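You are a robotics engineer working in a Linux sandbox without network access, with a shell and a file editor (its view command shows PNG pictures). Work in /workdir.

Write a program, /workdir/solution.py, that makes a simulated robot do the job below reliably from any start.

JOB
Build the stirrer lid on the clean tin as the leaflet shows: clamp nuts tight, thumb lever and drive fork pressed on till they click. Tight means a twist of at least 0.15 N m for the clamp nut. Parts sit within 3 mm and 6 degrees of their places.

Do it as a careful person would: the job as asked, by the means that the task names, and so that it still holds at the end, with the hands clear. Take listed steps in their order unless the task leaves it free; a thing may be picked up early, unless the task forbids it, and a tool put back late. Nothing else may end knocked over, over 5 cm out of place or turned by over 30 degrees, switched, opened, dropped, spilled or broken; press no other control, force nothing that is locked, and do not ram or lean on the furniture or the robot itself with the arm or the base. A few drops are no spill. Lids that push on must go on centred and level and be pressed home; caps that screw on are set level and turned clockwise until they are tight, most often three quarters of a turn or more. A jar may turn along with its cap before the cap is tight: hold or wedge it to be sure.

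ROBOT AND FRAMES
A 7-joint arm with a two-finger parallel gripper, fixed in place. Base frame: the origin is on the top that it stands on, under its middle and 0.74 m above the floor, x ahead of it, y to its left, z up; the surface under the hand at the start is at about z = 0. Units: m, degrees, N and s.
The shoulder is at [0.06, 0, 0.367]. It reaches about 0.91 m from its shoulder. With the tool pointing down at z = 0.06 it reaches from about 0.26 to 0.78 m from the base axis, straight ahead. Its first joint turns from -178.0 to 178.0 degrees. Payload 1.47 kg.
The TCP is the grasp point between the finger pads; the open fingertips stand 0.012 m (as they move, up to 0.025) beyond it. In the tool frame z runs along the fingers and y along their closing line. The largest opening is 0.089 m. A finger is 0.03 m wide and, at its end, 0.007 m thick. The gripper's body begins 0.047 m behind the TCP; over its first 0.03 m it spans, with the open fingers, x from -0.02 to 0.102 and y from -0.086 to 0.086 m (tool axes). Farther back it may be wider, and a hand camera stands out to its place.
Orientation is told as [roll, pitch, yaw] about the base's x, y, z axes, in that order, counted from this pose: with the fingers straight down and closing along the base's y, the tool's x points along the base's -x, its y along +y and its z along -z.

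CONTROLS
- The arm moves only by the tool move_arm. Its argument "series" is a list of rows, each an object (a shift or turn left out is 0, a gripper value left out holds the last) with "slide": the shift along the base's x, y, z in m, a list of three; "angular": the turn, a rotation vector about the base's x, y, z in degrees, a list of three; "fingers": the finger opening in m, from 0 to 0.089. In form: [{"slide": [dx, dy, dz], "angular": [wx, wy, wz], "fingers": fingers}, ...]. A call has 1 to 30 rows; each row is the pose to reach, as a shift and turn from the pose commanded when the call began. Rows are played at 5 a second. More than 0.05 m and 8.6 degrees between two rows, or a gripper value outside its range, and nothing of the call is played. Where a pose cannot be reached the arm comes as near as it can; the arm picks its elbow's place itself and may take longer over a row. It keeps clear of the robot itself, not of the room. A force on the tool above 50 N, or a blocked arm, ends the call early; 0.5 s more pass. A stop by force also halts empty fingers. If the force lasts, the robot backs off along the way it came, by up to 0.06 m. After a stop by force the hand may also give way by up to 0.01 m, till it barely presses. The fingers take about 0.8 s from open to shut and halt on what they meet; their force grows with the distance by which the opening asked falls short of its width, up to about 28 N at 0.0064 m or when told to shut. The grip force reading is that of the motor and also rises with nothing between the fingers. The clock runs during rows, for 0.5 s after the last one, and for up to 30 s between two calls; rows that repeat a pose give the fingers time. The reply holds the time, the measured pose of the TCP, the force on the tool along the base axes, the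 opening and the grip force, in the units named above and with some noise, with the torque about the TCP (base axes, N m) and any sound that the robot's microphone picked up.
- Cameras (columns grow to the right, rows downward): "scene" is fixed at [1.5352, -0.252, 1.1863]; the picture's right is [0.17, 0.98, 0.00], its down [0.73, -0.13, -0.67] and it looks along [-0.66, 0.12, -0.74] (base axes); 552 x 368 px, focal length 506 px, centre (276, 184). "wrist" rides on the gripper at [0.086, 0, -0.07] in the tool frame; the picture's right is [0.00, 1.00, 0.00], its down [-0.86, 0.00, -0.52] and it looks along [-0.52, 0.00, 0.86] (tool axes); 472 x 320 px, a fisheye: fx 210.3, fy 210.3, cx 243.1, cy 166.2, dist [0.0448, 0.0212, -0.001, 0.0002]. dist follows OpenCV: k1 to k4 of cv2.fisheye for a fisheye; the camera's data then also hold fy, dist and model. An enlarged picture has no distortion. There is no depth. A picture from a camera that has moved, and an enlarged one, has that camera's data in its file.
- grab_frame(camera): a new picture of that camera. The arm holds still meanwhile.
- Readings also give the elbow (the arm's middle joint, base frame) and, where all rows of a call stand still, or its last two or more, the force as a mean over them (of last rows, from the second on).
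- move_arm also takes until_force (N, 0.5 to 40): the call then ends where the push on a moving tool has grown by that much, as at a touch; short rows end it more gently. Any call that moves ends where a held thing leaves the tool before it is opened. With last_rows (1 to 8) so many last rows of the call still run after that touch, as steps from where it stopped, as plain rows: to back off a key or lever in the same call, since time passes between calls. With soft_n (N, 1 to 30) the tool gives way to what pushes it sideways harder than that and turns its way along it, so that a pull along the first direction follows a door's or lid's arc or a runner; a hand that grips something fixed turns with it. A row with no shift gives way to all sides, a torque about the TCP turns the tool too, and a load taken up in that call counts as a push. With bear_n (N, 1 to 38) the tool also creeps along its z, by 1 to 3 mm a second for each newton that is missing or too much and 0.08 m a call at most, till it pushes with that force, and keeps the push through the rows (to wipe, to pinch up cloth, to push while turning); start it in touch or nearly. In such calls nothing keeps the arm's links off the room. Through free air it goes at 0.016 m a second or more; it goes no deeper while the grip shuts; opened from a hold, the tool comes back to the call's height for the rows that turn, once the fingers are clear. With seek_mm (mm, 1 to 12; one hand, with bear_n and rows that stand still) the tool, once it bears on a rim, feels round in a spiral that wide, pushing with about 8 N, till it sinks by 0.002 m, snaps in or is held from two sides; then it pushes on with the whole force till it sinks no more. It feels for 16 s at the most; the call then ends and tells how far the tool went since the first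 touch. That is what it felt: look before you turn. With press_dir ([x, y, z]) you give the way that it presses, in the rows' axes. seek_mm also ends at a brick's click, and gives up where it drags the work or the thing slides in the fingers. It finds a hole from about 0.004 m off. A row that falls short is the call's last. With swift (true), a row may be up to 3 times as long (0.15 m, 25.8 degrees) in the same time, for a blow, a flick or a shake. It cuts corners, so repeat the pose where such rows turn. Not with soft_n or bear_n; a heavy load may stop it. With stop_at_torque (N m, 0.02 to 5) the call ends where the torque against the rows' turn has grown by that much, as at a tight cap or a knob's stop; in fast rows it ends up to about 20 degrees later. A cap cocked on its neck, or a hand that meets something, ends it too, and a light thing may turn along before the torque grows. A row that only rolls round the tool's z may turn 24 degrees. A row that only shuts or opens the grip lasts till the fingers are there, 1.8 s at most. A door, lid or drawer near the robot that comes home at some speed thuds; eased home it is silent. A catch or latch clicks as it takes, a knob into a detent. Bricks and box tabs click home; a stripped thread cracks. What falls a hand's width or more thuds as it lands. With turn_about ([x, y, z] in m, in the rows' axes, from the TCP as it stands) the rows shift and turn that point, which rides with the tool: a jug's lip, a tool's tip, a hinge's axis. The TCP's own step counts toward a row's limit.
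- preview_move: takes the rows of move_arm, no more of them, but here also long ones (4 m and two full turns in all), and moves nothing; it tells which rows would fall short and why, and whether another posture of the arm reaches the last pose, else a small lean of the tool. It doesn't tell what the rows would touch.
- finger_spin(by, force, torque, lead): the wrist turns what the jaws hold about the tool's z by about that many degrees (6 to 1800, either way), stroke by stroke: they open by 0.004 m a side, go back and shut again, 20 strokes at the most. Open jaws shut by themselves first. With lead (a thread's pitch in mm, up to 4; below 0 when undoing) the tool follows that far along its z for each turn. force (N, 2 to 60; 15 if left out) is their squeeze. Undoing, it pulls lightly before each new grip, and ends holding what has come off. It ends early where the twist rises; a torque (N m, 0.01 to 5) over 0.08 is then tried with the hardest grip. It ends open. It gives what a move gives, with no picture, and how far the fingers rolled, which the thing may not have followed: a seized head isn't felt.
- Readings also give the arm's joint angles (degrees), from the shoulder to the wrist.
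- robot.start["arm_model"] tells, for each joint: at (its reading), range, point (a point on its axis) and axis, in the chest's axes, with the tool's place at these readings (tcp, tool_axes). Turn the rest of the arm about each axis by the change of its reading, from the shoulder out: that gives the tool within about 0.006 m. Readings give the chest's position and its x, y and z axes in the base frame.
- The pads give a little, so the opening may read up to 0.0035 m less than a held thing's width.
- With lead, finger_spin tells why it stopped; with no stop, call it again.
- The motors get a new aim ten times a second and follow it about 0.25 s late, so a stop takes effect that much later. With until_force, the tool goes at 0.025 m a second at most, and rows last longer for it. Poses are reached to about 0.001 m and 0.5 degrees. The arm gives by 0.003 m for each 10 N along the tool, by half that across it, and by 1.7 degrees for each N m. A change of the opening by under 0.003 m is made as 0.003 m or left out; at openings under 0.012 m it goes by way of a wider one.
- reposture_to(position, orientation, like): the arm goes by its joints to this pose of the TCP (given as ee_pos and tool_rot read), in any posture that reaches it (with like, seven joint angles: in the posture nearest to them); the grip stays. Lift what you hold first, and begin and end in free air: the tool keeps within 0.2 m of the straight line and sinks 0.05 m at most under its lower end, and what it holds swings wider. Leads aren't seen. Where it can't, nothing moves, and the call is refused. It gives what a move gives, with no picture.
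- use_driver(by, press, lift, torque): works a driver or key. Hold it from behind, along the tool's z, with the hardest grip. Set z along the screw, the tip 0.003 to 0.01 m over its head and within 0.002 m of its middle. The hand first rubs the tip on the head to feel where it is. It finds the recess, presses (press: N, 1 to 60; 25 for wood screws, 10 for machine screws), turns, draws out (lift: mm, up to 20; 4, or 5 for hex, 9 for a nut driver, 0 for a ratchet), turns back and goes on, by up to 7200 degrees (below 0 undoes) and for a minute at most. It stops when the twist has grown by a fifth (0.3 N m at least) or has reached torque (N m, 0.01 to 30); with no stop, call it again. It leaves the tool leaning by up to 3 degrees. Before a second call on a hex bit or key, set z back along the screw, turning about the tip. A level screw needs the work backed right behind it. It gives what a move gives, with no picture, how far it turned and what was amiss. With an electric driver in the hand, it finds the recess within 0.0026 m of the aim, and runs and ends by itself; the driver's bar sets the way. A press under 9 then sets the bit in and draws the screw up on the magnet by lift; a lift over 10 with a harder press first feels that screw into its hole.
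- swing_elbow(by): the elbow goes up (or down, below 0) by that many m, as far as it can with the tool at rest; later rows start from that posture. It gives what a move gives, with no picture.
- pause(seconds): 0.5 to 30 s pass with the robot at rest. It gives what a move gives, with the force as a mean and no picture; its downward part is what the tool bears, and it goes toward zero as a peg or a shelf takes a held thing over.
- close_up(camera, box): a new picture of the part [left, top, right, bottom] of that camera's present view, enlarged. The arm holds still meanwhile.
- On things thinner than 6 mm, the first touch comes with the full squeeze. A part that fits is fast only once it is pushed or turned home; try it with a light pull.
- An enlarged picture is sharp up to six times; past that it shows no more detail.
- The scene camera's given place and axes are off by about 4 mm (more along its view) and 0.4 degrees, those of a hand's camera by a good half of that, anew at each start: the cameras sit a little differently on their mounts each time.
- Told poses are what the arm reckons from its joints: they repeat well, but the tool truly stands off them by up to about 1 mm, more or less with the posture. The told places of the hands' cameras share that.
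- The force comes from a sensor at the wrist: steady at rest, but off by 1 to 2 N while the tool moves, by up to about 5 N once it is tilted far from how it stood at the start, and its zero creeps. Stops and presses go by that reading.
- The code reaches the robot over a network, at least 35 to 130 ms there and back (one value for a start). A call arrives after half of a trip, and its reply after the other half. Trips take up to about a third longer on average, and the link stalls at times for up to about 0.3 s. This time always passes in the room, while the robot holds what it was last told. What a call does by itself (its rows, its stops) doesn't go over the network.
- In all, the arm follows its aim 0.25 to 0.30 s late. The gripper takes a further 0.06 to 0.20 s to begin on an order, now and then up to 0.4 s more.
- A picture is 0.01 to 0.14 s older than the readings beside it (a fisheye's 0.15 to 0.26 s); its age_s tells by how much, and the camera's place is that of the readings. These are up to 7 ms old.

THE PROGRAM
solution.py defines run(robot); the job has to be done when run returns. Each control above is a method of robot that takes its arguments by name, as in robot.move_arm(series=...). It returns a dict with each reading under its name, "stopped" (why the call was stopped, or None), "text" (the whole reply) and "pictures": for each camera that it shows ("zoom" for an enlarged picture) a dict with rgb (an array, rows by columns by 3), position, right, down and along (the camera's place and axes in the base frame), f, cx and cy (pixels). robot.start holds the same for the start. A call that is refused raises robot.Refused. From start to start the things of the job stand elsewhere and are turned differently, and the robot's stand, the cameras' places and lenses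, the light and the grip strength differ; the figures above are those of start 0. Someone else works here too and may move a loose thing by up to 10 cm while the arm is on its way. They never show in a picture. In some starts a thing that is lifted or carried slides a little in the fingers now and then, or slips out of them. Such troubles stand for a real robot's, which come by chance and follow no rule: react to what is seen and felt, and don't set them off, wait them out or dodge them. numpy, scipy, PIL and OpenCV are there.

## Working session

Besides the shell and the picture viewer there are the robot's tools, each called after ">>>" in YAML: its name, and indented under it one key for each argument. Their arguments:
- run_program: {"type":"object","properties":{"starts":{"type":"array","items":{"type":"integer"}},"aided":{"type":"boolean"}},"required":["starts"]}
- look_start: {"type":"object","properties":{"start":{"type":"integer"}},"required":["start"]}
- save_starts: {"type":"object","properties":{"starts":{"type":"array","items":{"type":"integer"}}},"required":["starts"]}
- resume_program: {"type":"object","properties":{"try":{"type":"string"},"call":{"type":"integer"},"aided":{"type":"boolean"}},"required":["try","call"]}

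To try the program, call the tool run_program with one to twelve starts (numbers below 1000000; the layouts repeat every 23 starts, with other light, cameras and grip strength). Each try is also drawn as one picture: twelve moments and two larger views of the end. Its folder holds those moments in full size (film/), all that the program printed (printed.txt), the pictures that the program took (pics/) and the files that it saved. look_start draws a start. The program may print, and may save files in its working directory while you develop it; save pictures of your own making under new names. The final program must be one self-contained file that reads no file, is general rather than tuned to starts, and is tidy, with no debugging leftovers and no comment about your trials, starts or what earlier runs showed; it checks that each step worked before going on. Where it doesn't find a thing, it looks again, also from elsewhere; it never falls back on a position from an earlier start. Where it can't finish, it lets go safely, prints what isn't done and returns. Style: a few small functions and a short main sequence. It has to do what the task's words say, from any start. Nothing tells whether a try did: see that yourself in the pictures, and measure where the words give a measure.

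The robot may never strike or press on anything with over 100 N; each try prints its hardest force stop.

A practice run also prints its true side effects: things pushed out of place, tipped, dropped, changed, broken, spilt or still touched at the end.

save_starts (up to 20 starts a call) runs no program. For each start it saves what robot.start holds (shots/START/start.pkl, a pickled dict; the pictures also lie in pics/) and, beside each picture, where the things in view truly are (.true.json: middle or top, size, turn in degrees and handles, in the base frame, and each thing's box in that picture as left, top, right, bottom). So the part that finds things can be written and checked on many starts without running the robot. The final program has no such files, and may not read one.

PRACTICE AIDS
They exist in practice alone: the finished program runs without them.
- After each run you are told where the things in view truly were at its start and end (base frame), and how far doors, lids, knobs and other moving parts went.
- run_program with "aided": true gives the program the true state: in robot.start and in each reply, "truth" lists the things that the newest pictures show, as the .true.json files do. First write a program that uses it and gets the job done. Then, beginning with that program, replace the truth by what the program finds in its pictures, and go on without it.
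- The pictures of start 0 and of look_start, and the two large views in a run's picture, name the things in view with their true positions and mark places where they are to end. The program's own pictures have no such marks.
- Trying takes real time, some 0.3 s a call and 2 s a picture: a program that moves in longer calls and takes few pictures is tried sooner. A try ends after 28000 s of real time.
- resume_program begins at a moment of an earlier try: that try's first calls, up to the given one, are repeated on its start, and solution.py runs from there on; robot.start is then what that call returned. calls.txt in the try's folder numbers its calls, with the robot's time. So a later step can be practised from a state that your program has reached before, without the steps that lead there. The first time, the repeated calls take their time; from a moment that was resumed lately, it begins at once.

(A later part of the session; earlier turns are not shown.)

```bash
cd /workdir && cat src/g_job.py
```

```text
# ---------------------------------------------------------------- handling

FIRM = 1.5, 1, 0.1, 0.5, 1, 0.7  # how far off a thing may sit in the hand: level along the pads, across them, and upward
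SLID = 0.15, 1, 5, 0.5, 5, 0.7
ON_TIN = 1, 1, 0.3, 0.1, 0.1, 0.7


def take(bench, thing, move):
    """Looks at the thing from close by, grips it and lifts it a little."""
    arm, planned, pictures, bench.grasp = bench.arm, thing.middle, [], move.grasp
    bench.travel(raised(thing.pose @ move.grasp, 45), move.width + 2 * GAP)
    for height, reach in [(26, 5), (8, 2)]:
        pictures.append(bench.picture(thing.points, 10))
        if fit(thing, pictures, bench.things, reach, (20, 20, 0.5, 0.2, 0.2, 20)) < SURE:
            bench.lose(thing, "is not where it was")
        if norm(thing.middle - planned) > 4:
            raise Setback(f"the {thing.kind.name} has shifted")
        bench.move(raised(thing.pose @ move.grasp, height), 10)
    if bench.move(thing.pose @ move.grasp, 2, touch=5):
        bench.lose(thing, "cannot be reached as it seemed")
    arm.grip(0)
    if abs(arm.opening + 1 - move.width) > 3:
        arm.grip(move.width + 2 * GAP)
        bench.lose(thing, "was missed by the grip")
    bench.held, bench.hold, bench.width = thing, inv(move.grasp), move.width
    bench.check()
    see_hold(bench, bench.picture(thing.points, 10), carried=False)
    bench.move(raised(arm.aim, 25), 6)


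def see_hold(bench, picture, carried=True):
    """Measures how the thing sits in the hand. A carried one may have slid down or swung."""
    thing, tool = bench.held, bench.arm.pose
    pinch = pose(carry(tool, Z * 18), Z * np.degrees(np.arctan2(-tool[0, 1], tool[1, 1])))
    if carried:
        slips = [pinch @ pose(-drop * Z, swing * Y) @ inv(pinch) @ thing.pose for drop in (0, -4, 4, 8, 13) for swing in (0, -8, 8)]
        slid = best_fit(thing, slips, [picture], bench.things, SLID, pinch)
        change = inv(pinch) @ slid.pose @ inv(thing.pose) @ pinch
        say("   slid", p6(change), round(slid.score, 2))
        if slid.score > SURE and (abs(change[2, 3]) > 1.8 or abs(turn_of(change)[1]) * thing.kind.shape.radius > 80):
            say("SLID", p6(change), round(slid.score, 2))
            thing.pose = slid.pose
    fit(thing, [picture], bench.things, 3, FIRM, pinch)
    bench.hold = inv(tool) @ thing.pose


def release(bench):
    bench.held = None
    bench.arm.grip(bench.width + 2 * GAP - 1)
    bench.move(raised(bench.arm.aim, 30), 8)


def set_down(bench, end):
    """Leaves the held thing on the table."""
    bench.travel(raised(end @ inv(bench.hold), 25))
    see_hold(bench, bench.picture(bench.held.points, 10))
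    bench.move(raised(end @ inv(bench.hold), 5), 10)
    bench.move(raised(end @ inv(bench.hold), -3), 0.7, touch=3)
    bench.held.pose = end
    release(bench)


def put_away(bench):
    """Leaves the held thing on any free spot."""
    thing, relief = bench.held, Relief(bench.without(bench.held))
    spots = free_spots(bench.model, bench.table, relief, thing)
    ends, costs = map(np.concatenate, zip(*(stations(spots, relief, thing.kind.shape, rest) for rest in thing.kind.rests)))
    tools, widths = ends @ inv(bench.hold), np.full(len(ends), bench.width)
    costs = costs + rough_cost(bench.model, tools, widths)
    best = np.argsort(costs)[:100]
    costs = costs[best] + close_cost(bench.model, relief, tools[best], widths[best], {})
    set_down(bench, ends[best[costs.argmin()]])


# ---------------------------------------------------------------- the job

@dataclass
class Step:
    """A part goes to its place on the seat. Entry and stop are the heights over that place at which it begins to engage,
    and down to which it slides under a light push; the finish brings it home from there."""
    part: str
    seat: str
    place: np.ndarray
    entry: float
    stop: float = 0
    finish: object = None
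    push: float = 4

    def goals(self, bench):
        """The poses that the part may have in the end."""
        fold = KINDS[self.part].fold
        return np.array([bench.all(self.seat)[0].pose @ self.place @ turned(Z, 360 * k / fold) for k in range(fold)])

    def goal(self, bench, like):
        return min(self.goals(bench), key=lambda T: norm(T[:3, :3] - like[:3, :3]))

    def mounted(self, bench):
        """The part that has been put there, if any."""
        place = self.goals(bench)[0, :2, 3]
        return next((thing for thing in bench.all(self.part) if not thing.loose and norm(thing.pose[:2, 3] - place) < 15), None)


def fetch(bench, step):
    """Gets a loose part into the hand so that it can go to its place; tells the pose it is to have there."""
    kind, goals = KINDS[step.part], step.goals(bench)
    poses, widths, costs = grasps_of(kind)
    costs = costs + sum(2.0 * (np.sum(poses[:, :3, :3] * T[:3, :3], (1, 2)) > 2.95) for T in bench.shunned)
    fitting = (poses[:, 2, 2] < -0.999) & (norm(poses[:, :2, 3], axis=1) < 0.5) | (step.finish is not screw)
    while len(bench.all(step.part)) < kind.count:
        bench.find(kind)
    for _ in range(6):
        plans = [(next_move(bench.model, bench.table, bench.things, thing, goals, (poses, widths, costs), fitting), thing)
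                 for thing in bench.all(step.part) if thing.loose]
        move, thing = min((plan for plan in plans if plan[0]), key=lambda plan: plan[0].cost, default=(None, None))
        if not move:
            raise Setback(f"no {step.part} can be gripped")
        take(bench, thing, move)
        if np.abs(goals - move.end).sum((1, 2)).min() == 0:
            return move.end
        set_down(bench, move.end)
    raise Setback(f"the {step.part} does not come upright")


def line_up(bench, step, like):
    """Brings the held part just over its place by sight, with a first look from the side."""
    thing, seat, pictures = bench.held, bench.all(step.seat)[0], []

    def over(height, aside=0):
        return raised(step.goal(bench, like), step.entry + height) @ inv(bench.hold) @ pose(aside * Y)

    lift = 25 + max(8 - bench.room(Relief(bench.without(thing)), np.array([over(25, aside) for aside in (0, 12, 25)])).min(), 0)
    bench.travel(over(lift, 25))
    for height in (lift, 10, 3):
        wanted = carry(step.goal(bench, like), thing.kind.shape.points)
        around = seat.points[norm(seat.points - wanted.mean(0), axis=1) < 40]
        pictures.append(bench.picture(np.vstack([thing.points, wanted, around]), 8))
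        fit(seat, pictures, bench.things, 2, ON_TIN)
        see_hold(bench, pictures[-1])
        bench.move(over(height), 10)


def lower(bench, step):
    """Lowers the held part by feel as far as a light push takes it."""
    arm, free = bench.arm, bench.arm.force[2]

    def way_left():
        return bench.held.pose[2, 3] - step.goals(bench)[0, 2, 3] - step.stop

    for _ in range(3):
        bench.move(raised(arm.aim, -way_left() - 4), 1.2, touch=step.push)
        say("height", round(way_left(), 1))
        if (before := way_left()) < 1.2:
            return
        arm.feel()
        bench.check()
        say("felt", round(way_left(), 1), r1((inv(step.goal(bench, bench.held.pose)) @ bench.held.pose)[:2, 3]))
        if way_left() < 2.5:
            return
        if way_left() > before - 1.5:
            break
    bench.move(raised(arm.aim, 2))
    if arm.force[2] > free - 1.2:
        raise Setback(f"the {step.part} does not go in")
    bench.move(raised(arm.aim, -2))  # it pulls at its seat, so it has caught


def see_lid(bench, pictures):
    """Measures anew where the lid sits in its play on the tin; what is mounted on it has gone along."""
    lid = bench.all("lid")[0]
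    seen = best_fit(lid, [pose(1.5 * way) @ lid.pose for way in (0 * X, X, Y, -X, -Y)], pictures, bench.things, ON_TIN)
    say("  lid", p6(inv(lid.pose) @ seen.pose), round(seen.score, 2))
    for thing in filter(None, [step.mounted(bench) for step in STEPS if step.seat == "lid"]):
        thing.pose = seen.pose @ inv(lid.pose) @ thing.pose
    lid.pose = seen.pose


def look_at_build(bench, toward):
    """Pictures of all that is on the tin, from two sides that have a view of a point."""
    top = raised(bench.all("jig")[0].pose, 160)
    points = np.vstack([toward, carry(top, 65 * np.array([X, Y, -X, -Y, Z / 2]) - 20 * Z)])
    return bench.two_pictures(points, (top[:3, 3] + toward[toward[:, 2].argmax()]) / 2, 175, 515)


def offset(bench, step, pictures):
    """Fits the mounted part to the pictures; tells how high it stands over its place, or None if it does not sit right."""
    thing = step.mounted(bench)
    goal = step.goal(bench, thing.pose)
    seen = best_fit(thing, [thing.pose, *(raised(goal, h) for h in {0, 3, step.stop, step.entry})], pictures, bench.things, MOUNTED)
    shift, turn, thing.score = (inv(goal) @ seen.pose)[:3, 3], turn_of(inv(goal) @ seen.pose), seen.score
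    say("INSPECT", step.part, r1(shift), r1(turn), round(seen.score, 2))
    if seen.score < SURE:
        return None
    if norm(shift[:2]) > 2.7 or norm(turn[:2 if thing.kind.fold == ROUND else 3]) > 5.8 or shift[2] > step.stop + 3:
        thing.pose = seen.pose
        return None
    thing.pose = goal @ pose(shift, turn * Z)
    return shift[2]


def inspect(bench, step):
    """Looks at the mounted part, in doubt more than once; tells how high it stands over its place."""
    thing = step.mounted(bench)
    for _ in range(3):
        pictures = look_at_build(bench, thing.points)
        if step.seat == "lid":
            see_lid(bench, pictures)
        if not step.mounted(bench):
            break
        if (height := offset(bench, step, pictures)) is not None:
            watch(bench, pictures)
            if step is not SEALING and SEALING.mounted(bench):
                fit(SEALING.mounted(bench), pictures, bench.things, 2, MOUNTED)
            return height
    if thing.score < SURE:
        bench.lose(thing, "is not seen in its place")
    thing.loose = True
    raise Setback(f"the {step.part} does not sit right")


def press(bench, step, top, opening=0, yaw=90, down_to=0):
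    """Pushes straight down on the part's top with the fingertips, harder and harder, till it clicks or is that far down."""
    arm, thing, place = bench.arm, step.mounted(bench), step.goals(bench)[0]
    tools = np.array([place @ pose(Z * (top + fingertip(opening)), Z * angle) @ DOWN for angle in (yaw, yaw + 180)])
    joints, reached = bench.model.postures(tools)
    home = tools[np.argmin(np.abs(joints[:, 6]) + 9 * ~reached)]
    bench.travel(raised(home, thing.pose[2, 3] - place[2, 3] + 22), opening)
    free, clicks = arm.force, arm.clicks
    bench.move(raised(home, down_to - 3), 2, touch=4)
    while arm.clicks == clicks and (push := arm.force - free)[2] < 39:
        before = (arm.pose - home)[:3, 3]
        stopped = arm.line(pose((0.1 * push - 0.25 * before) * (1, 1, 0) - 2 * Z) @ arm.aim, 1)
        height = (arm.pose - home)[2, 3]
        say("push", r1((arm.pose - home)[:3, 3]), r1(arm.force - free))
        if stopped or height < (down_to or -4) or (opening and before[2] - 0.4 < height < 1.2):
            break
    thing.pose = raised(step.goal(bench, thing.pose), max((arm.pose - home)[2, 3], 0))
    arm.line(raised(pose((arm.pose - home)[:3, 3]) @ home, 1))
    if opening:
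        arm.grip(opening + 6)
    bench.move(raised(arm.aim, 45))


def press_seal(bench, step):
    """Shut fingertips keep the seal level till the shaft is nearly through it; the rest goes astride the shaft."""
    if step.mounted(bench).pose[2, 3] > step.goals(bench)[0, 2, 3] + 26:
        press(bench, step, 14, down_to=25)
    press(bench, step, 14, opening=12.5, yaw=0)


def screw(bench, step):
    """Runs the nut down stroke by stroke, and then tightens it in small steps."""
    arm, nut = bench.arm, step.mounted(bench)
    tool = pose(np.r_[step.goals(bench)[0, :2, 3], nut.pose[2, 3] + 18.5 + FINGERTIP]) @ DOWN
    tool = tool @ turned(Z, -150 - np.degrees(bench.model.postures(tool)[0][0, 6]))
    bench.travel(raised(tool, 20), 29)
    if bench.move(tool, 2, touch=5):
        raise Setback("the hand met the nut")
    idle, twists = [], []
    while len(idle) < 13:
        idle.append(arm.reply["ft_torque"][2])
        arm.grip(0)
        if arm.roll(280, 0.8, stop_at_torque=0.1):
            break
        arm.grip(29)
        arm.roll(-280, step=23.5)
    while len(twists) < 9 and np.sum(np.array(twists) > 0.19) < 2:
        arm.roll(4, step=2)
        twists.append(arm.reply["ft_torque"][2] - np.mean(idle))
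    say("twists", len(idle), r1(np.array(twists) * 100))
    arm.grip(29)
    bench.move(raised(arm.aim, 30), 8)
    if np.sort(twists)[-2:].mean() < 0.16:
        nut.loose = max(twists) < 0.07
        raise Setback("the nut is not tight")
    nut.pose = step.goal(bench, nut.pose)


MOUNTED = 2, 2, 3, 2, 2, 4
SEALING = Step("seal", "lid", pose(Z * 32.5), 38, 34, press_seal, push=8)
STEPS = [Step("paddle", "jig", pose(Z * 12), 120),
         Step("lid", "jig", pose(Z * 124.5), 70),
         SEALING,
         *[Step("clamp", "lid", T @ pose((44, 0, 14)), 23) for T in STUDS],
         *[Step("nut", "lid", T @ pose((44, 0, 26)), 11, 6, screw) for T in STUDS],
         Step("slide", "lid", pose((-45.6, 0, 20)), 4.5),
         Step("spring", "lid", pose((61.9, 0, 25.5)), 10),
         Step("lever", "lid", pose((30, 0, 44)), 9, 1.5, partial(press, top=11.5)),
         Step("fork", "lid", pose(Z * 59.5), 11.5, 1.5, partial(press, top=18.9))]


def build(bench, step):
    """Does what is still to do of one step, and checks it."""
    if not step.mounted(bench):
        line_up(bench, step, fetch(bench, step))
        lower(bench, step)
        bench.held.loose = False
        release(bench)
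    height = inspect(bench, step)
    if step.finish:
        step.finish(bench, step)
        height = inspect(bench, step)
    if height > 2.2:
        step.mounted(bench).loose = not step.finish
        raise Setback(f"the {step.part} stands too high")
    if (seal := SEALING.mounted(bench)) and seal.pose[2, 3] > SEALING.goals(bench)[0, 2, 3] + 1.3 and step.part != "fork":
        SEALING.finish(bench, SEALING)


def persist(bench, step):
    bench.shunned = []
    for _ in range(8):
        try:
            if bench.held:
                put_away(bench)
            return build(bench, step)
        except Setback as setback:
            say("SETBACK", setback)
            bench.shunned.append(bench.grasp)
    raise Setback(f"the {step.part} is not in place")
```

```bash
cd /workdir && cat src/d_arm.py src/e_plan.py
```

```text
# ---------------------------------------------------------------- the arm

DOWN = turned(Y, 180)  # the tool when tool_rot reads zero


class Kinematics:
    def __init__(self, start):
        model, chest = start["arm_model"], np.array(start["chest position"]) * 1000
        self.zero = np.radians(model["at"])
        self.low, self.high = np.radians(model["range"]).T
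        self.points, self.axes = np.array(model["point"]) * 1000 + chest, unit(np.array(model["axis"]))
        self.tool = pose(np.array(model["tcp"]) * 1000 + chest)
        self.tool[:3, :3] = np.transpose(model["tool_axes"])
        self.shoulder = self.points[0]

    def forward(self, joints):
        """For rows of joint angles (radians): the tool's poses, and the joints' places and axes."""
        R, shift, points, axes = np.eye(3), np.zeros((len(joints), 3)), [], []
        for point, axis, angle in zip(self.points, self.axes, (joints - self.zero).T[..., None, None]):
            points.append(R @ point + shift)
            axes.append(R @ axis + 0 * shift)
            K = np.cross(np.eye(3), axis)
            R = R @ (np.eye(3) + np.sin(angle) * K + (1 - np.cos(angle)) * (K @ K))
            shift = points[-1] - R @ point
        T = np.tile(np.eye(4), (len(joints), 1, 1))
        T[:, :3, :3], T[:, :3, 3] = R, shift
        return T @ self.tool, np.stack(points, 1), np.stack(axes, 1)

    def solve(self, poses, joints, rounds):
        """Damped least squares from the given joints; tells also which poses were reached with room to spare."""
        ease = np.array([1, 1, 0.25, 1, 1, 1, 3])
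        for _ in range(rounds):
            T, points, axes = self.forward(joints)
            error = np.hstack([poses[:, :3, 3] - T[:, :3, 3], 5 * turn_of(poses @ inv(T))])
            J = ease * np.concatenate([np.cross(axes, T[:, None, :3, 3] - points), 286 * axes], 2).transpose(0, 2, 1)
            Jt = J.transpose(0, 2, 1)
            step = ease * (Jt @ np.linalg.solve(J @ Jt + 300 * np.eye(6), error[..., None]))[..., 0]
            joints = joints + step / np.maximum(1, np.abs(step[:, :6]).max(1, keepdims=True) / 0.4)
            joints[:, 3] = np.maximum(joints[:, 3], np.radians(ELBOW_LIMIT))
        joints[:, 6] = (joints[:, 6] + np.pi) % (2 * np.pi) - np.pi
        spare = np.radians([10, 5, 10, 3, 10, 8, 8])
        inside = (joints > self.low + spare) & (joints < self.high - spare)
        return joints, (norm(error, axis=1) < 1) & inside.all(1) & (joints[:, 5] < np.radians(140))

    def postures(self, poses):
        """An elbow-up posture for each pose, and whether it reaches."""
        poses = np.reshape(poses, (-1, 4, 4))
        joints, found = np.zeros((len(poses), 7)), np.zeros(len(poses), bool)
        for wrist in (70, -50):
            todo = np.flatnonzero(~found)
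            if len(todo):
                seed = np.tile(np.radians([0, 20, 0, 100, 0, wrist, 0.0]), (len(todo), 1))
                away = poses[todo, :3, 3] - 200 * poses[todo, :3, 2] - self.shoulder
                seed[:, 0] = np.arctan2(away[:, 1], away[:, 0])
                slip = inv(self.forward(seed)[0]) @ poses[todo]
                seed[:, 6] = np.arctan2(slip[:, 1, 0] - slip[:, 0, 1], slip[:, 0, 0] + slip[:, 1, 1])
                joints[todo], found[todo] = self.solve(poses[todo], seed, 25)
                found[todo] &= np.abs(joints[todo, 4]) < np.radians(110)
        return joints, found

    def postures_over(self, joints):
        """Postures in which the tool stands higher than in this one, as it is turned or more upright."""
        tool = self.forward(joints[None])[0][0]
        place, lean = tool[:3, 3], np.cross(tool[:3, 2], -Z)
        tilt, inward = np.degrees(np.arctan2(norm(lean), -tool[2, 2])), unit((self.shoulder - place) * (1, 1, 0))
        poses = [pose(place + pull * inward + lift * Z, turn * unit(lean)) @ pose(-place) @ tool
                 for turn in np.linspace(0, tilt, 1 + round(tilt / 28)) for lift in (50, 130, 210, 300, 420) for pull in (0, 90, -90, 180)]
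        joints, found = self.postures(poses)
        return joints[found & (np.abs(joints[:, 5]) > STRAIGHT)]


def span(a, b):
    """How far two postures lie apart."""
    return np.abs(np.subtract(a, b) * (2, 2, 2, 2, 2, 2, 1)).max()


ELBOW_LIMIT = 36  # the elbow is kept bent by this much, short of the stretched arm
STRAIGHT = 0.25  # a wrist that is bent by less (in radians) whirls round on a straight way
CAMERA = pose((86, 0, -70), (0, -31.16, 0)) @ turned(Z, 90)  # the nominal hand camera in the tool frame


def between(a, b, share):
    """The pose that lies this share of the straight way from a to b."""
    T = pose(turn=share * turn_of(b @ inv(a))) @ a
    T[:3, 3] = a[:3, 3] + share * (b[:3, 3] - a[:3, 3])
    return T


class Arm:
    """The robot's controls in mm and poses, with the last readings."""

    def __init__(self, robot):
        self.robot, self.model = robot, Kinematics(robot.start)
        self.lens = robot.start["pictures"]["wrist"]
        self.camera, self.clicks = Camera(), 0
        self.note(robot.start)
        self.aim = self.pose  # the pose that is commanded

    def note(self, reply):
        self.reply, self.opening = reply, reply["width"] * 1000
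        self.pose = pose(np.array(reply["ee_pos"]) * 1000)
        self.pose[:3, :3] = Rotation.from_euler("xyz", reply["tool_rot"], degrees=True).as_matrix() @ DOWN[:3, :3]
        self.joints = np.radians(reply["joint angles"])
        self.force = np.array(reply.get("mean force", reply["ft_force"]))
        self.clicks += any(sound in str(reply.get("heard")) for sound in ("snap", "click"))
        return reply

    def line(self, goal, step=30.0, **options):
        """A straight move in rows of so many mm; tells why it stopped early, or None."""
        length = norm(goal[:3, 3] - self.aim[:3, 3])
        count = int(np.ceil(max(length / step, norm(turn_of(goal @ inv(self.aim))) / 7, 1)))
        way = [between(self.aim, goal, k / count) for k in range(1, count + 1)] + [goal] * 2
        for part in np.array_split(way, 1 + len(way) // 31):
            rows = [{"slide": list((T[:3, 3] - self.aim[:3, 3]) / 1000), "angular": list(turn_of(T @ inv(self.aim)))} for T in part]
            stopped = self.note(self.robot.move_arm(series=rows, **options))["stopped"]
            self.aim = self.pose if stopped else part[-1]
            if stopped:
                return stopped
        if length > 2 and norm(self.force) < 3 and norm((self.pose - goal)[:3, 3]) > 0.7:
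            self.aim = self.pose
        return None

    def swing(self, joints):
        """A move by the joints; tells why it stopped early, or None."""
        goal = self.model.forward(joints[None])[0][0]
        angles = Rotation.from_matrix((goal @ DOWN)[:3, :3]).as_euler("xyz", degrees=True)
        try:
            reply = self.robot.reposture_to(position=list(goal[:3, 3] / 1000), orientation=list(angles), like=list(np.degrees(joints)))
        except self.robot.Refused:
            return None
        stopped = self.note(reply)["stopped"]
        self.aim = self.pose if stopped else goal
        return stopped

    def roll(self, angle, drop=0.0, step=22.0, **options):
        """Turns the upright tool clockwise while it sinks by so many mm; tells why it stopped early, or None."""
        count, place = int(np.ceil(abs(angle) / step)), self.aim[:3, 3]
        rows = [{"slide": [0, 0, -share * drop / 1000], "angular": [0, 0, -share * angle]}
                for share in [*np.arange(1, count + 1) / count, 1, 1]]
        stopped = self.note(self.robot.move_arm(series=rows, **options))["stopped"]
        self.aim = self.pose if stopped else pose(place - drop * Z, -angle * Z) @ pose(-place) @ self.aim
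        return stopped

    def feel(self):
        """Lets the held thing feel round for the hole below it."""
        self.note(self.robot.move_arm(series=[{}, {}], bear_n=6, seek_mm=4, press_dir=[0, 0, -1]))
        self.aim = self.pose

    def grip(self, opening):
        self.note(self.robot.move_arm(series=[{"fingers": opening / 1000}]))

    def wait(self, seconds=0.5):
        self.note(self.robot.pause(seconds=seconds))

    def fisheye(self, x, y):
        """The pixel of the hand camera for the direction (x, y, 1)."""
        radius = max(np.hypot(x, y), 1e-9)
        angle = np.arctan(radius)
        scale = angle * np.polyval([*self.lens["dist"][::-1], 1], angle ** 2) / radius
        return self.lens["cx"] + self.lens["f"] * scale * x, self.lens["cy"] + self.lens["fy"] * scale * y

    def photo(self, low, high, focal):
        """One flat picture of the directions from low to high, put together from close-ups."""
        low, high = np.array(low, float), np.array(high, float)
        size = np.maximum(np.round((high - low) * focal).astype(int), 16)
        counts = np.ceil(size / 520).astype(int)
        span = (high - low) / counts
        rows, columns = self.lens["rgb"].shape[:2]
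        image = np.full((size[1], size[0], 3), np.nan, np.float32)
        for tile in itertools.product(*map(range, counts)):
            (x, y), half = low + (np.array(tile) + 0.5) * span, 0.53 * span.max()
            (left, v0), (right, v1) = self.fisheye(x - half, y), self.fisheye(x + half, y)
            left, right = np.clip([left, right], (0, 20), (columns - 20, columns))
            row = np.clip((v0 + v1) / 2, 8, rows - 8)
            zoom = self.robot.close_up(camera="wrist", box=[left, row - 8, right, row + 8])["pictures"]["zoom"]
            shift = (low + 0.5 / focal) * zoom["f"] + (zoom["cx"] - 0.5, zoom["cy"] - 0.5)
            piece = cv2.warpAffine(np.log(zoom["rgb"] + np.float32(12)), np.c_[zoom["f"] / focal * np.eye(2), shift], size,
                                   flags=cv2.INTER_LINEAR | cv2.WARP_INVERSE_MAP, borderValue=(np.nan,) * 3)
            shared = (piece - image)[np.isfinite(piece + image).all(2)]
            if len(shared):
                piece -= np.median(shared, 0)  # each close-up has its own exposure
            image = np.where(np.isnan(image), piece, image)
        told = pose(np.array(zoom["position"]) * 1000)
        told[:3, :3] = Rotation.from_matrix(np.transpose([zoom["right"], zoom["down"], zoom["along"]])).as_matrix()
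        return Picture(image, told, self.camera, focal, -low * focal - 0.5, self.pose, self.opening)


# ---------------------------------------------------------------- planning

@lru_cache(64)
def height_patch(shape, flat_pose):
    """The first cell of a patch of mm cells that covers a shape, and the shape's height over each."""
    T = np.reshape(flat_pose, (4, 4))
    points = carry(T, shape.points)
    low, high = np.floor(points.min(0)).astype(int) - 2, np.ceil(points.max(0)).astype(int) + 2
    tops = np.stack(np.meshgrid(*map(np.arange, low[:2] + 0.5, high[:2]), high[2], indexing="ij"), -1)
    starts, ends = (carry(inv(T), tops.reshape(-1, 3) - Z * drop) for drop in (0, high[2] - low[2]))
    return low[:2], np.maximum(high[2] - shape.free_way(starts, ends), 0).reshape(tops.shape[:2])


class Relief:
    """The heights of things over the table in mm cells. The hand comes and goes from above, so it only has to stay over these."""
    CORNER, SIZE = np.array([-300, -1000]), np.array([1600, 2000])

    def __init__(self, things):
        self.heights, self.grown = np.zeros(self.SIZE, np.float32), {}
        for thing in things:
            first, patch = height_patch(thing.kind.shape, tuple(thing.pose.flat))
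            (x, y), (nx, ny) = first - self.CORNER, patch.shape
            self.heights[x:x + nx, y:y + ny] = np.maximum(self.heights[x:x + nx, y:y + ny], patch)

    def under(self, points, margin):
        """The greatest height within the margin of each point."""
        if margin not in self.grown:
            form = cv2.MORPH_ELLIPSE if margin < 10 else cv2.MORPH_RECT
            self.grown[margin] = cv2.dilate(self.heights, cv2.getStructuringElement(form, (2 * margin + 1,) * 2))
        x, y = np.moveaxis(np.clip(points[..., :2] - self.CORNER, 0, self.SIZE - 1).astype(int), -1, 0)
        return self.grown[margin][x, y]

    def room(self, points, margin):
        """How far the lowest of the points is over all that lies within the margin of it."""
        return (points[..., 2] - self.under(points, margin)).min(-1)


GAP = 4  # the room left between a thing and each open pad
FINGER_SKIN = np.vstack([finger_shape(2 * GAP).skin(9), Shape(*finger_shape(2 * GAP).blocks[:8], step=2.5).points])
FINGER_SKIN = FINGER_SKIN[(np.arange(len(FINGER_SKIN)) % 3 == 0) | (FINGER_SKIN[:, 2] > 0)]
PALM_SKIN = PALM.skin(11)
PALM_PROFILE = cv2.convexHull(np.float32(PALM_SKIN[:, ::2].copy()))[:, 0]


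def finger_points(tools, widths):
    """Points on the fingers at each tool pose, open round things of these widths."""
    widths = np.reshape(widths, (-1, 1, 1))
    spread = np.sign(FINGER_SKIN[:, 1:2]) * widths / 2 * tools[:, None, :3, 1]
    return carry(tools, FINGER_SKIN) + spread + (fingertip(widths) - fingertip(2 * GAP)) * tools[:, None, :3, 2]


def hand_room(relief, tools, widths, margin=14):
    """How far the hand stays over all that is near it."""
    return np.minimum(relief.room(finger_points(tools, widths), margin), relief.room(carry(tools, PALM_SKIN), margin))


def arm_room(model, relief, joints, margin=68):
    """How far forearm and wrist stay over things in these postures."""
    elbow, wrist = model.forward(joints)[1][:, [3, 5]].transpose(1, 0, 2)
    return relief.room(np.stack([elbow + share * (wrist - elbow) for share in np.linspace(0, 1, 9)], 1), margin) - margin


def rough_cost(model, tools, widths):
    """What speaks against tool poses before any things are thought of: the table, the tilt, the reach and the wrist's twist."""
    x, z, out = tools[:, :3, 0], tools[:, :3, 2], tools[:, :3, 3] - model.shoulder
    tips = tools[:, 2, 3] + fingertip(widths) * z[:, 2] - 16 * np.abs(x[:, 2])
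    palm = tools[:, 2, 3] + (tools[:, 2, :3:2] @ PALM_PROFILE.T).min(1)
    tilt = np.degrees(np.arccos(np.clip(-z[:, 2], -1, 1)))
    twist = np.sum(unit(x * (1, 1, 0)) * unit(out * (1, 1, 0)), 1)
    wrist = norm(out - 265 * z, axis=1)
    cost = (tilt / 45) ** 2 + 0.2 * (1 - twist) + 0.5 * np.maximum(3.5 - tips, 0) + (np.maximum(wrist - 620, 0) / 60) ** 2
    return np.where((tips > 1.8) & (palm > 6) & (tilt < 92) & (np.abs(tools[:, 2, 1]) < 0.05) & (wrist < 730), cost, np.inf)


def close_cost(model, relief, tools, widths, known):
    """What more speaks against tool poses: nearness to things, and whether the arm gets there and up again."""
    fingers = finger_points(tools, widths)
    cost = np.where(relief.room(fingers, 1) > 1.2, 1.5 * (relief.room(fingers, 2) < 1.5) + 0.5 * (relief.room(fingers, 3) < 1.7), np.inf)
    free = np.flatnonzero(np.isfinite(cost))
    cost[free[relief.room(carry(tools[free], PALM_SKIN), 7) < 6]] = np.inf
    free = np.flatnonzero(np.isfinite(cost))
    keys = [np.round(T[:3] * (20, 20, 20, 0.1)).astype(int).tobytes() for T in tools[free]]  # like poses are solved once
    fresh = {key: index for key, index in zip(keys, free) if key not in known}
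    if fresh:
        low, width = tools[list(fresh.values())], widths[list(fresh.values())]
        high = low.copy()
        high[:, 2, 3] += np.maximum(60, 45 - hand_room(relief, low, width))
        joints, reached = model.postures(np.vstack([low, high]))
        strain = (joints[:, 6] / 3) ** 6 + (np.minimum(joints[:, 5] + 0.7, 0) / 0.45) ** 2
        strain[~reached | (arm_room(model, relief, joints) < 0)] = np.inf
        bend = joints[:, 5].reshape(2, -1)
        known.update(zip(fresh, strain.reshape(2, -1).sum(0) + 5 * ((bend.min(0) < STRAIGHT) & (bend.max(0) > -STRAIGHT))))
    cost[free] += [known[key] for key in keys]
    return cost


@lru_cache(None)
def grasps_of(kind):
    """Tool poses in a thing's frame for its pinches, with their widths and with costs for a scant hold."""
    poses, widths, costs = [], [], []
    offsets = np.array([(x, 0, depth) for x in range(-12, 13, 3) for depth in (-1, 0, 1, 2, 3, 4, 5, 6.5, 8, 10, 12, 15, 18)])
    for (axis, width, face, cost), sign, angle in itertools.product(kind.pinches, (1, -1), np.arange(0, 360, 6.5)):
        y = sign * axis
        z = carry(turned(y, (angle + 182) % 364 - 182), unit(np.cross(np.cross(y, -Z if abs(y[2]) < 0.9 else X), y)))
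        R = np.c_[np.cross(y, z), y, z]
        on_pad = ((face - face.mean(0)) @ R)[None] + offsets[:, None] * (1, 1, -1)
        held = np.clip(np.minimum(np.minimum(16 - np.abs(on_pad[..., 0]), -on_pad[..., 2]), 38 + on_pad[..., 2]) / 1.5, 0, 1).mean(1)
        good = held > 0.36
        T = np.tile(np.eye(4), (good.sum(), 1, 1))
        T[:, :3, :3], T[:, :3, 3] = R, face.mean(0) - (offsets[good] * (1, 1, -1) + Z * fingertip(width)) @ R.T
        poses.append(T)
        widths.append(np.full(len(T), width))
        costs.append((cost + 4 * (1 - held) ** 2 + (offsets[:, 0] / 16) ** 2 + offsets[:, 2] / 100)[good])
    return tuple(map(np.concatenate, (poses, widths, costs)))


Move = namedtuple("Move", "cost grasp width end")


def best_move(model, reliefs, grasps, start, ends, end_costs):
    """The best grasp with which a thing can be taken at its pose and left at one of the ends."""
    poses, widths, costs = grasps
    first = costs + rough_cost(model, start @ poses, widths)
    poses, widths, first = (a[np.isfinite(first)] for a in (poses, widths, first))
    second = np.array([cost + rough_cost(model, end @ poses, widths) for end, cost in zip(ends, end_costs)])
    second = second.reshape(len(ends), len(poses)).T
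    first_known, second_known, postures = np.zeros(first.shape, bool), np.zeros(second.shape, bool), ({}, {})
    for _ in range(150 if second.size else 0):
        total = first + second.min(1)
        top = np.argsort(total)[:min(400, np.isfinite(total).sum())]
        if not len(top):
            break
        if not first_known[top[0]]:
            fresh = top[~first_known[top]]
            first[fresh] += close_cost(model, reliefs[0], start @ poses[fresh], widths[fresh], postures[0])
            first_known[fresh] = True
            continue
        if second_known[top[0], end := second[top[0]].argmin()]:
            return Move(total[top[0]], poses[top[0]], widths[top[0]], ends[end])
        top = top[first_known[top]]
        total = np.where(second_known[top], np.inf, first[top, None] + second[top])
        g, e = np.unravel_index(np.argsort(total, None)[:min(500, np.isfinite(total).sum())], total.shape)
        second[top[g], e] += close_cost(model, reliefs[1], ends[e] @ poses[top[g]], widths[top[g]], postures[1])
        second_known[top[g], e] = True
    return None


def free_spots(model, table, relief, thing):
    """A few roomy spots within easy reach and inside the table's known outline, with a cost for each."""
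    size = min(thing.kind.shape.radius, 60)
    spots = np.array([(x, y, 0) for x in range(0, 800, 20) for y in range(-700, 700, 20)
                      if cv2.pointPolygonTest(table, (x, y), True) > size / 2], float).reshape(-1, 3)
    room = cv2.distanceTransform(np.uint8(relief.heights == 0), cv2.DIST_L2, 3)[tuple((spots[:, :2] - relief.CORNER).astype(int).T)]
    reach = norm((spots - model.shoulder)[:, :2], axis=1)
    costs = (np.maximum(60 + size - room, 0) / 30) ** 2 + ((reach - 480) / 160) ** 2 + norm(spots - thing.middle, axis=1) / 600
    costs += relief.under(spots, 65) > 60
    costs[(room < size + 12) | (reach > 680)] = np.inf
    best = []
    while len(best) < 8 and np.isfinite(costs).any():
        best.append((spots[costs.argmin()], costs.min()))
        costs[norm(spots - best[-1][0], axis=1) < 60] = np.inf
    return best


def stations(spots, relief, shape, rest):
    """The poses in which a thing can be left on the spots, and their costs."""
    pairs = list(itertools.product(spots, range(0, 360, 20)))
    poses = np.reshape([pose(spot, Z * yaw) @ rest for (spot, _), yaw in pairs], (-1, 4, 4))
    clear = relief.under(carry(poses, shape.points), 8).max(1) == 0
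    return poses[clear], np.array([cost for (_, cost), _ in pairs])[clear]


def next_move(model, table, things, thing, goals, grasps, fitting):
    """The move that brings the thing to one of the goals with one of the fitting grasps or, failing that, nearer to that.

    Nearer is a more upright rest on the table, or the same rest in a place and turn from which one can go on."""
    kind, reliefs = thing.kind, (Relief(things), Relief([other for other in things if other is not thing]))
    spots = free_spots(model, table, reliefs[1], thing)
    own = min(kind.rests, key=lambda rest: norm(rest[2, :3] - thing.pose[2, :3]))
    targets = [(tuple(a[fitting] for a in grasps), goals, np.zeros(len(goals)))]
    for rest in kind.rests:
        if rest[2, 2] > own[2, 2] + 0.1:
            ends, costs = stations(spots, reliefs[1], kind.shape, rest)
            targets.append((grasps, ends, costs + 5 - 4 * rest[2, 2]))
    moves = []
    for choice, ends, costs in targets:
        moves += filter(None, [best_move(model, reliefs, choice, thing.pose, ends, costs)])
        if moves and moves[-1].cost < 3:
            return moves[-1]
    ends, prices = stations(spots, reliefs[1], kind.shape, own)
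    costs = prices + 12 + 8 * (norm(ends[:, :3, 3] - thing.pose[:3, 3], axis=1) < 30)
    for (choice, aims, further), price in itertools.product(targets, np.unique(prices)[:3]):
        here = np.flatnonzero(prices == price)
        if len(aims) and (back := best_move(model, reliefs[1:] * 2, choice, aims[further.argmin()], ends[here], prices[here])):
            index = np.abs(ends - back.end).sum((1, 2)).argmin()
            costs[index] = min(costs[index], 2 + back.cost + further.min())
    moves += filter(None, [best_move(model, reliefs, grasps, thing.pose, ends, costs)])
    return min(moves, key=lambda move: move.cost, default=None)
```

```bash
cd /workdir && cat dev_runs/h.py build.py tcal.py replay.py; ls; ls tmp | head -50
```

```text
# ---- dev harness
import pickle, time, os, traceback
class Proxy:
    def __init__(s, r, n=0): s.r, s.n, s.start, s.Refused = r, n, r.start, r.Refused
    def __getattr__(s, k):
        f = getattr(s.r, k)
        def g(**kw):
            s.n += 1
            rep = f(**kw)
            LOG.write(f"{s.n} {k} {({a: b for a, b in kw.items() if a not in ('series', 'like', 'position', 'orientation', 'box')})} rows={len(kw.get('series', []))} "
                      + ' '.join(f"{a}={np.round(np.array(rep[a]) * m, 2).tolist()}" for a, m in [('t', 1), ('ee_pos', 1000), ('tool_rot', 1), ('ft_force', 1), ('mean force', 1), ('ft_torque', 1), ('width', 1000), ('gripper_force', 1)] if a in rep and k != 'close_up')
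                      + (f" STOP {rep['stopped']}" if rep.get('stopped') else '') + (' SOUND ' + str(rep['sound']) if rep.get('sound') else '') + '\n'); LOG.flush()
            if k in ('finger_spin',) or 'seek_mm' in kw or (rep.get('stopped') and 'until_force' not in kw): say('STOP', (rep['stopped'] or '')[:110])
            if 'heard' in rep: say('SOUND', {a: rep[a] for a in set(rep) - KEYS if 'joints allow' not in a and 'stopped in' not in a})
            return rep
        return g
KEYS = {'text', 'pictures', 'truth', 'joint angles', 'elbow', 'chest position', 'chest axes', 'stopped', 't', 'ee_pos', 'tool_rot', 'ft_force', 'mean force', 'ft_torque', 'width', 'gripper_force'}
LOG = open('log.txt', 'w'); DET = open('detail.txt', 'w'); PX = [None]; T0 = time.time()
def say(*a):
    DET.write(f"[{PX[0].n}] " + ' '.join(map(str, a)) + '\n'); DET.flush()
def r1(v): return np.round(np.array(v, float), 1).tolist()
def p6(T): return r1(T[:3, 3]) + r1(turn_of(T))
def dump(b, name):
    pickle.dump(dict(things=[(t.kind.name, t.pose, t.score, t.loose) for t in b.things[1:]], table=b.table, mount=b.arm.camera.mount, white=b.arm.camera.white, n=PX[0].n,
                     start={k: v for k, v in b.arm.robot.start.items()}), open(name, 'wb'))
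def restore(robot, path):
    d = pickle.load(open(path, 'rb')); now = robot.start
    PX[0] = px = Proxy(robot, d['n']); px.start = d['start']
    b = Bench(px); b.arm.wait(); b.arm.aim = b.arm.pose
    b.things += [Thing(KINDS[n], T, s, l) for n, T, s, l in d['things']]; b.table = d['table']; b.arm.camera.mount, b.arm.camera.white = d['mount'], d['white']
    return b
_fit = fit; QUIET = [0]
def fit(thing, pictures, others, reach, *a, **k):
    T = thing.pose; m = thing.middle; s = _fit(thing, pictures, others, reach, *a, **k)
    if not QUIET[0]:
        ax = a[1][:3, :3] if len(a) > 1 else np.eye(3)
        say(f"  fit {thing.kind.name} n{len(pictures)} s{s:.2f} d{r1((thing.middle - m) @ ax)} r{r1(turn_of(thing.pose @ inv(T)) @ ax)} at{r1(thing.middle)}" + (' hand' if len(a) > 1 else ''))
        if len(pictures) < 4:
            p = pictures[-1]
            pickle.dump((p.image.astype(np.float16), p.told, p.camera.mount, p.camera.white, p.focal, p.centre, p.tool, p.opening, thing.kind.name, T, thing.pose, [(t.kind.name, t.pose) for t in others[1:] if t is not thing]),
                        open(f'f{PX[0].n:04d}_{thing.kind.name.split()[-1]}.pkl', 'wb'))
    return s
_search = search
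def search(*a, **k):
    QUIET[0] += 1; f = _search(*a, **k); QUIET[0] -= 1
    say('  search', a[0].name, [(round(float(t.score), 2), r1(t.middle)) for t in f]); return f
_best_fit = best_fit
def best_fit(*a, **k):
    QUIET[0] += 1; f = _best_fit(*a, **k); QUIET[0] -= 1
    return f
_next_move = next_move
def next_move(model, table, things, thing, *a, **k):
    m = _next_move(model, table, things, thing, *a, **k); t = lambda T: round(np.degrees(np.arccos(np.clip(-T[2, 2], -1, 1))) * np.sign(T[2, 0] + 1e-9))
    say('  plan', thing.kind.name, r1(thing.middle), m and f"c{m.cost:.1f} w{m.width:.0f} t{t(thing.pose @ m.grasp)}/{t(m.end @ m.grasp)} to{r1(m.end[:3, 3])} at{r1(carry(inv(m.grasp), thing.kind.shape.middle))}"); return m
_line = Arm.line
def _l(s, goal, step=30., **o):
    r = _line(s, goal, step, **o)
    if o or norm((s.pose - goal)[:3, 3]) > .6: say(f"  line {o.get('until_force', '')} left{r1(s.pose[:3, 3] - goal[:3, 3])} f{r1(s.force)} w{s.opening:.1f} {(r or '')[:30]} {s.reply.get('sound') or ''}")
    return r
Arm.line = _l
_grip = Arm.grip
def _g(s, o):
    _grip(s, o); say(f"  grip {o:.1f} -> {s.opening:.1f} {s.reply['gripper_force']}N f{r1(s.force)}")
Arm.grip = _g
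def watch(b, pictures):
    QUIET[0] += 1; out = []
    for s in STEPS[2:]:
        if b.all('lid') and not b.all('lid')[0].loose and (t := s.mounted(b)):
            u = _best_fit(t, [t.pose], pictures, b.things, MOUNTED); o = inv(s.goal(b, u.pose)) @ u.pose
            out.append(f"{s.part[:3]}({norm(o[:2, 3]):.1f} z{o[2, 3]:.1f}" + (f" y{turn_of(o)[2]:.0f}" if t.kind.fold < 9 else '') + f" s{u.score * 10:.0f})")
    QUIET[0] -= 1; say('WATCH', *out)
def begin(robot):
    PX[0] = Proxy(robot); b = Bench(PX[0]); b.survey(); say('mount', p6(b.arm.camera.mount)); dump(b, 'st0.pkl'); print('survey', PX[0].n, round(time.time() - T0)); return b
def steps(b, first, last):
    for k in range(first, last):
        say('STEP', k, STEPS[k].part)
        try: persist(b, STEPS[k])
        except Exception as e:
            print('step', k, 'failed', repr(e), PX[0].n); say(traceback.format_exc()); return
        dump(b, f'st{k + 1}.pkl'); t = [t for t in b.things if t.kind.name == STEPS[k].part and not t.loose]
        G = b.all(STEPS[k].seat)[0].pose @ STEPS[k].place; t = min(t, key=lambda t: norm(t.pose[:3, 3] - G[:3, 3]))
        say('DONE', k, STEPS[k].part, f'{time.time() - T0:.0f}s', p6(inv(G) @ t.pose))
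    print('done', PX[0].n, round(time.time() - T0))
import sys,glob
s=''.join(open(f).read() for f in sorted(glob.glob('/workdir/src/*.py')))
open('/workdir/core.py','w').write(s)
if len(sys.argv)>1:
    s+='\n\n'+open('/workdir/dev_runs/h.py').read()+'def run(robot):\n'+''.join('    '+l+'\n' for l in '\n'.join(sys.argv[1:]).split('\n'))
open('/workdir/solution.py','w').write(s)
from devlib import *
from core import *
def load(r):
    P,pre,post=pickle.load(open(f'tmp/cal_{r}.pkl','rb'))
    for p in P:p.image=p.image.astype(np.float32)
    return P,pre,post
if __name__=='__main__':
    P,pre,post=load('023_start5');jig=Thing(KINDS['jig'],post[0][1]);ims=[]
    for p in P[5:]:
        im=draw(p,[jig],1);c=np.zeros((1030,1030,3),np.uint8);c[:im.shape[0],:im.shape[1]]=im[:1030,:1030];ims.append(cv2.resize(c,(640,640),interpolation=cv2.INTER_AREA))
    cv2.imwrite('tmp/a.png',np.vstack([np.hstack(ims[:3]),np.hstack(ims[3:])])[...,::-1])
    print(p6(pre[1]) if 0 else r1(pre[1][:3,3]),r1(pre[0][0][1][:3,3]),r1(jig.pose[:3,3]))
    for p in P:
        u=Thing(jig.kind,jig.pose.copy());s0=fit(Thing(jig.kind,jig.pose.copy()),[p],[],.6,(0,)*6)
        u=best_fit(u,[pose(3*w)@u.pose for w in (0*X,X,Y,-X,-Y)],[p],[],(20,20,1,.2,.2,20));print(round(s0,2),round(u.score,2),r1(u.pose[:3,3]),round(yaw(u.pose),1),r1(p.eye))
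"""replays the survey of a run and stores its pictures"""
from devlib import *
import core as C,re,os
from core import *
from PIL import Image
class Fake:
    class Refused(Exception): pass
    def __init__(s,d):
        s.start=pickle.load(open(d+'/st0.pkl','rb'))['start'];s.L=iter(open(d+'/log.txt'));s.q=s.start['joint angles']
        s.P=iter(sorted(glob.glob(d+'/pics/*_zoom.png'),key=lambda f:int(os.path.basename(f).split('_')[0])))
    def reply(s,k):
        l=next(s.L);assert l.split()[1]==k,(l,k);g=lambda a:np.array(eval(re.search(a+r'=(\[[^]]*\]|[\d.]+)',l)[1]))
        return {'ee_pos':g('ee_pos')/1000,'tool_rot':g('tool_rot'),'ft_force':g('ft_force'),'width':g('width')/1000,'joint angles':s.q,'stopped':None}
    def move_arm(s,**k): return s.reply('move_arm')
    def reposture_to(s,like,**k): s.q=like;return s.reply('reposture_to')
    def close_up(s,**k):
        next(s.L);f=next(s.P);j=json.load(open(f[:-3]+'json'));j['rgb']=np.array(Image.open(f))[...,:3];return {'pictures':{'zoom':j}}
if __name__=='__main__':
  for r in sys.argv[1:]:
    b=Bench(Fake('runs/'+r));PICS=[];ph=Arm.photo
    def photo(s,*a): PICS.append(p:=ph(s,*a));return p
    Arm.photo=photo;cal=Bench.calibrate
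    def calibrate(s,jig,pictures):
        global PRE
        PRE=[(t.kind.name,t.pose.copy()) for t in s.things[1:]],s.arm.camera.mount.copy();cal(s,jig,pictures)
    Bench.calibrate=calibrate;b.survey();Arm.photo=ph;Bench.calibrate=cal
    for p in PICS:p.maps={};p.image=p.image.astype(np.float16)
    pickle.dump((PICS,PRE,[(t.kind.name,t.pose) for t in b.things[1:]]),open(f'tmp/cal_{r}.pkl','wb'));print(r,len(PICS),r1(b.arm.camera.mount[:3,3]),flush=True)
__pycache__
build.py
core.py
dev.py
dev_runs
devlib.py
ed.py
ev.py
lg.py
lib0.py
m1.py
m2.py
meas.py
mont.py
pics
py
replay.py
runs
sh.py
shots
solution.py
src
start0
t_over.py
t_plan.py
tcal.py
tmp
a.png
a.txt
b.png
b.txt
cal_023_start0.pkl
cal_023_start2.pkl
cal_023_start3.pkl
cal_023_start4.pkl
cal_023_start5.pkl
cal_023_start6.pkl
e1.py
exp.py
leaf.png
m1.pkl
o.png
o0.png
o1.png
o10.png
o11.png
o2.png
o3.png
o4.png
o5.png
o6.png
o7.png
o8.png
o9.png
p0.txt
p1.txt
s1.pkl
s6.pkl
t.py
t1.pkl
t6.pkl
w0.pkl
w1.pkl
w10.pkl
w11.pkl
w2.pkl
w3.pkl
w4.pkl
w5.pkl
w6.pkl
w7.pkl
w8.pkl
w9.pkl
```

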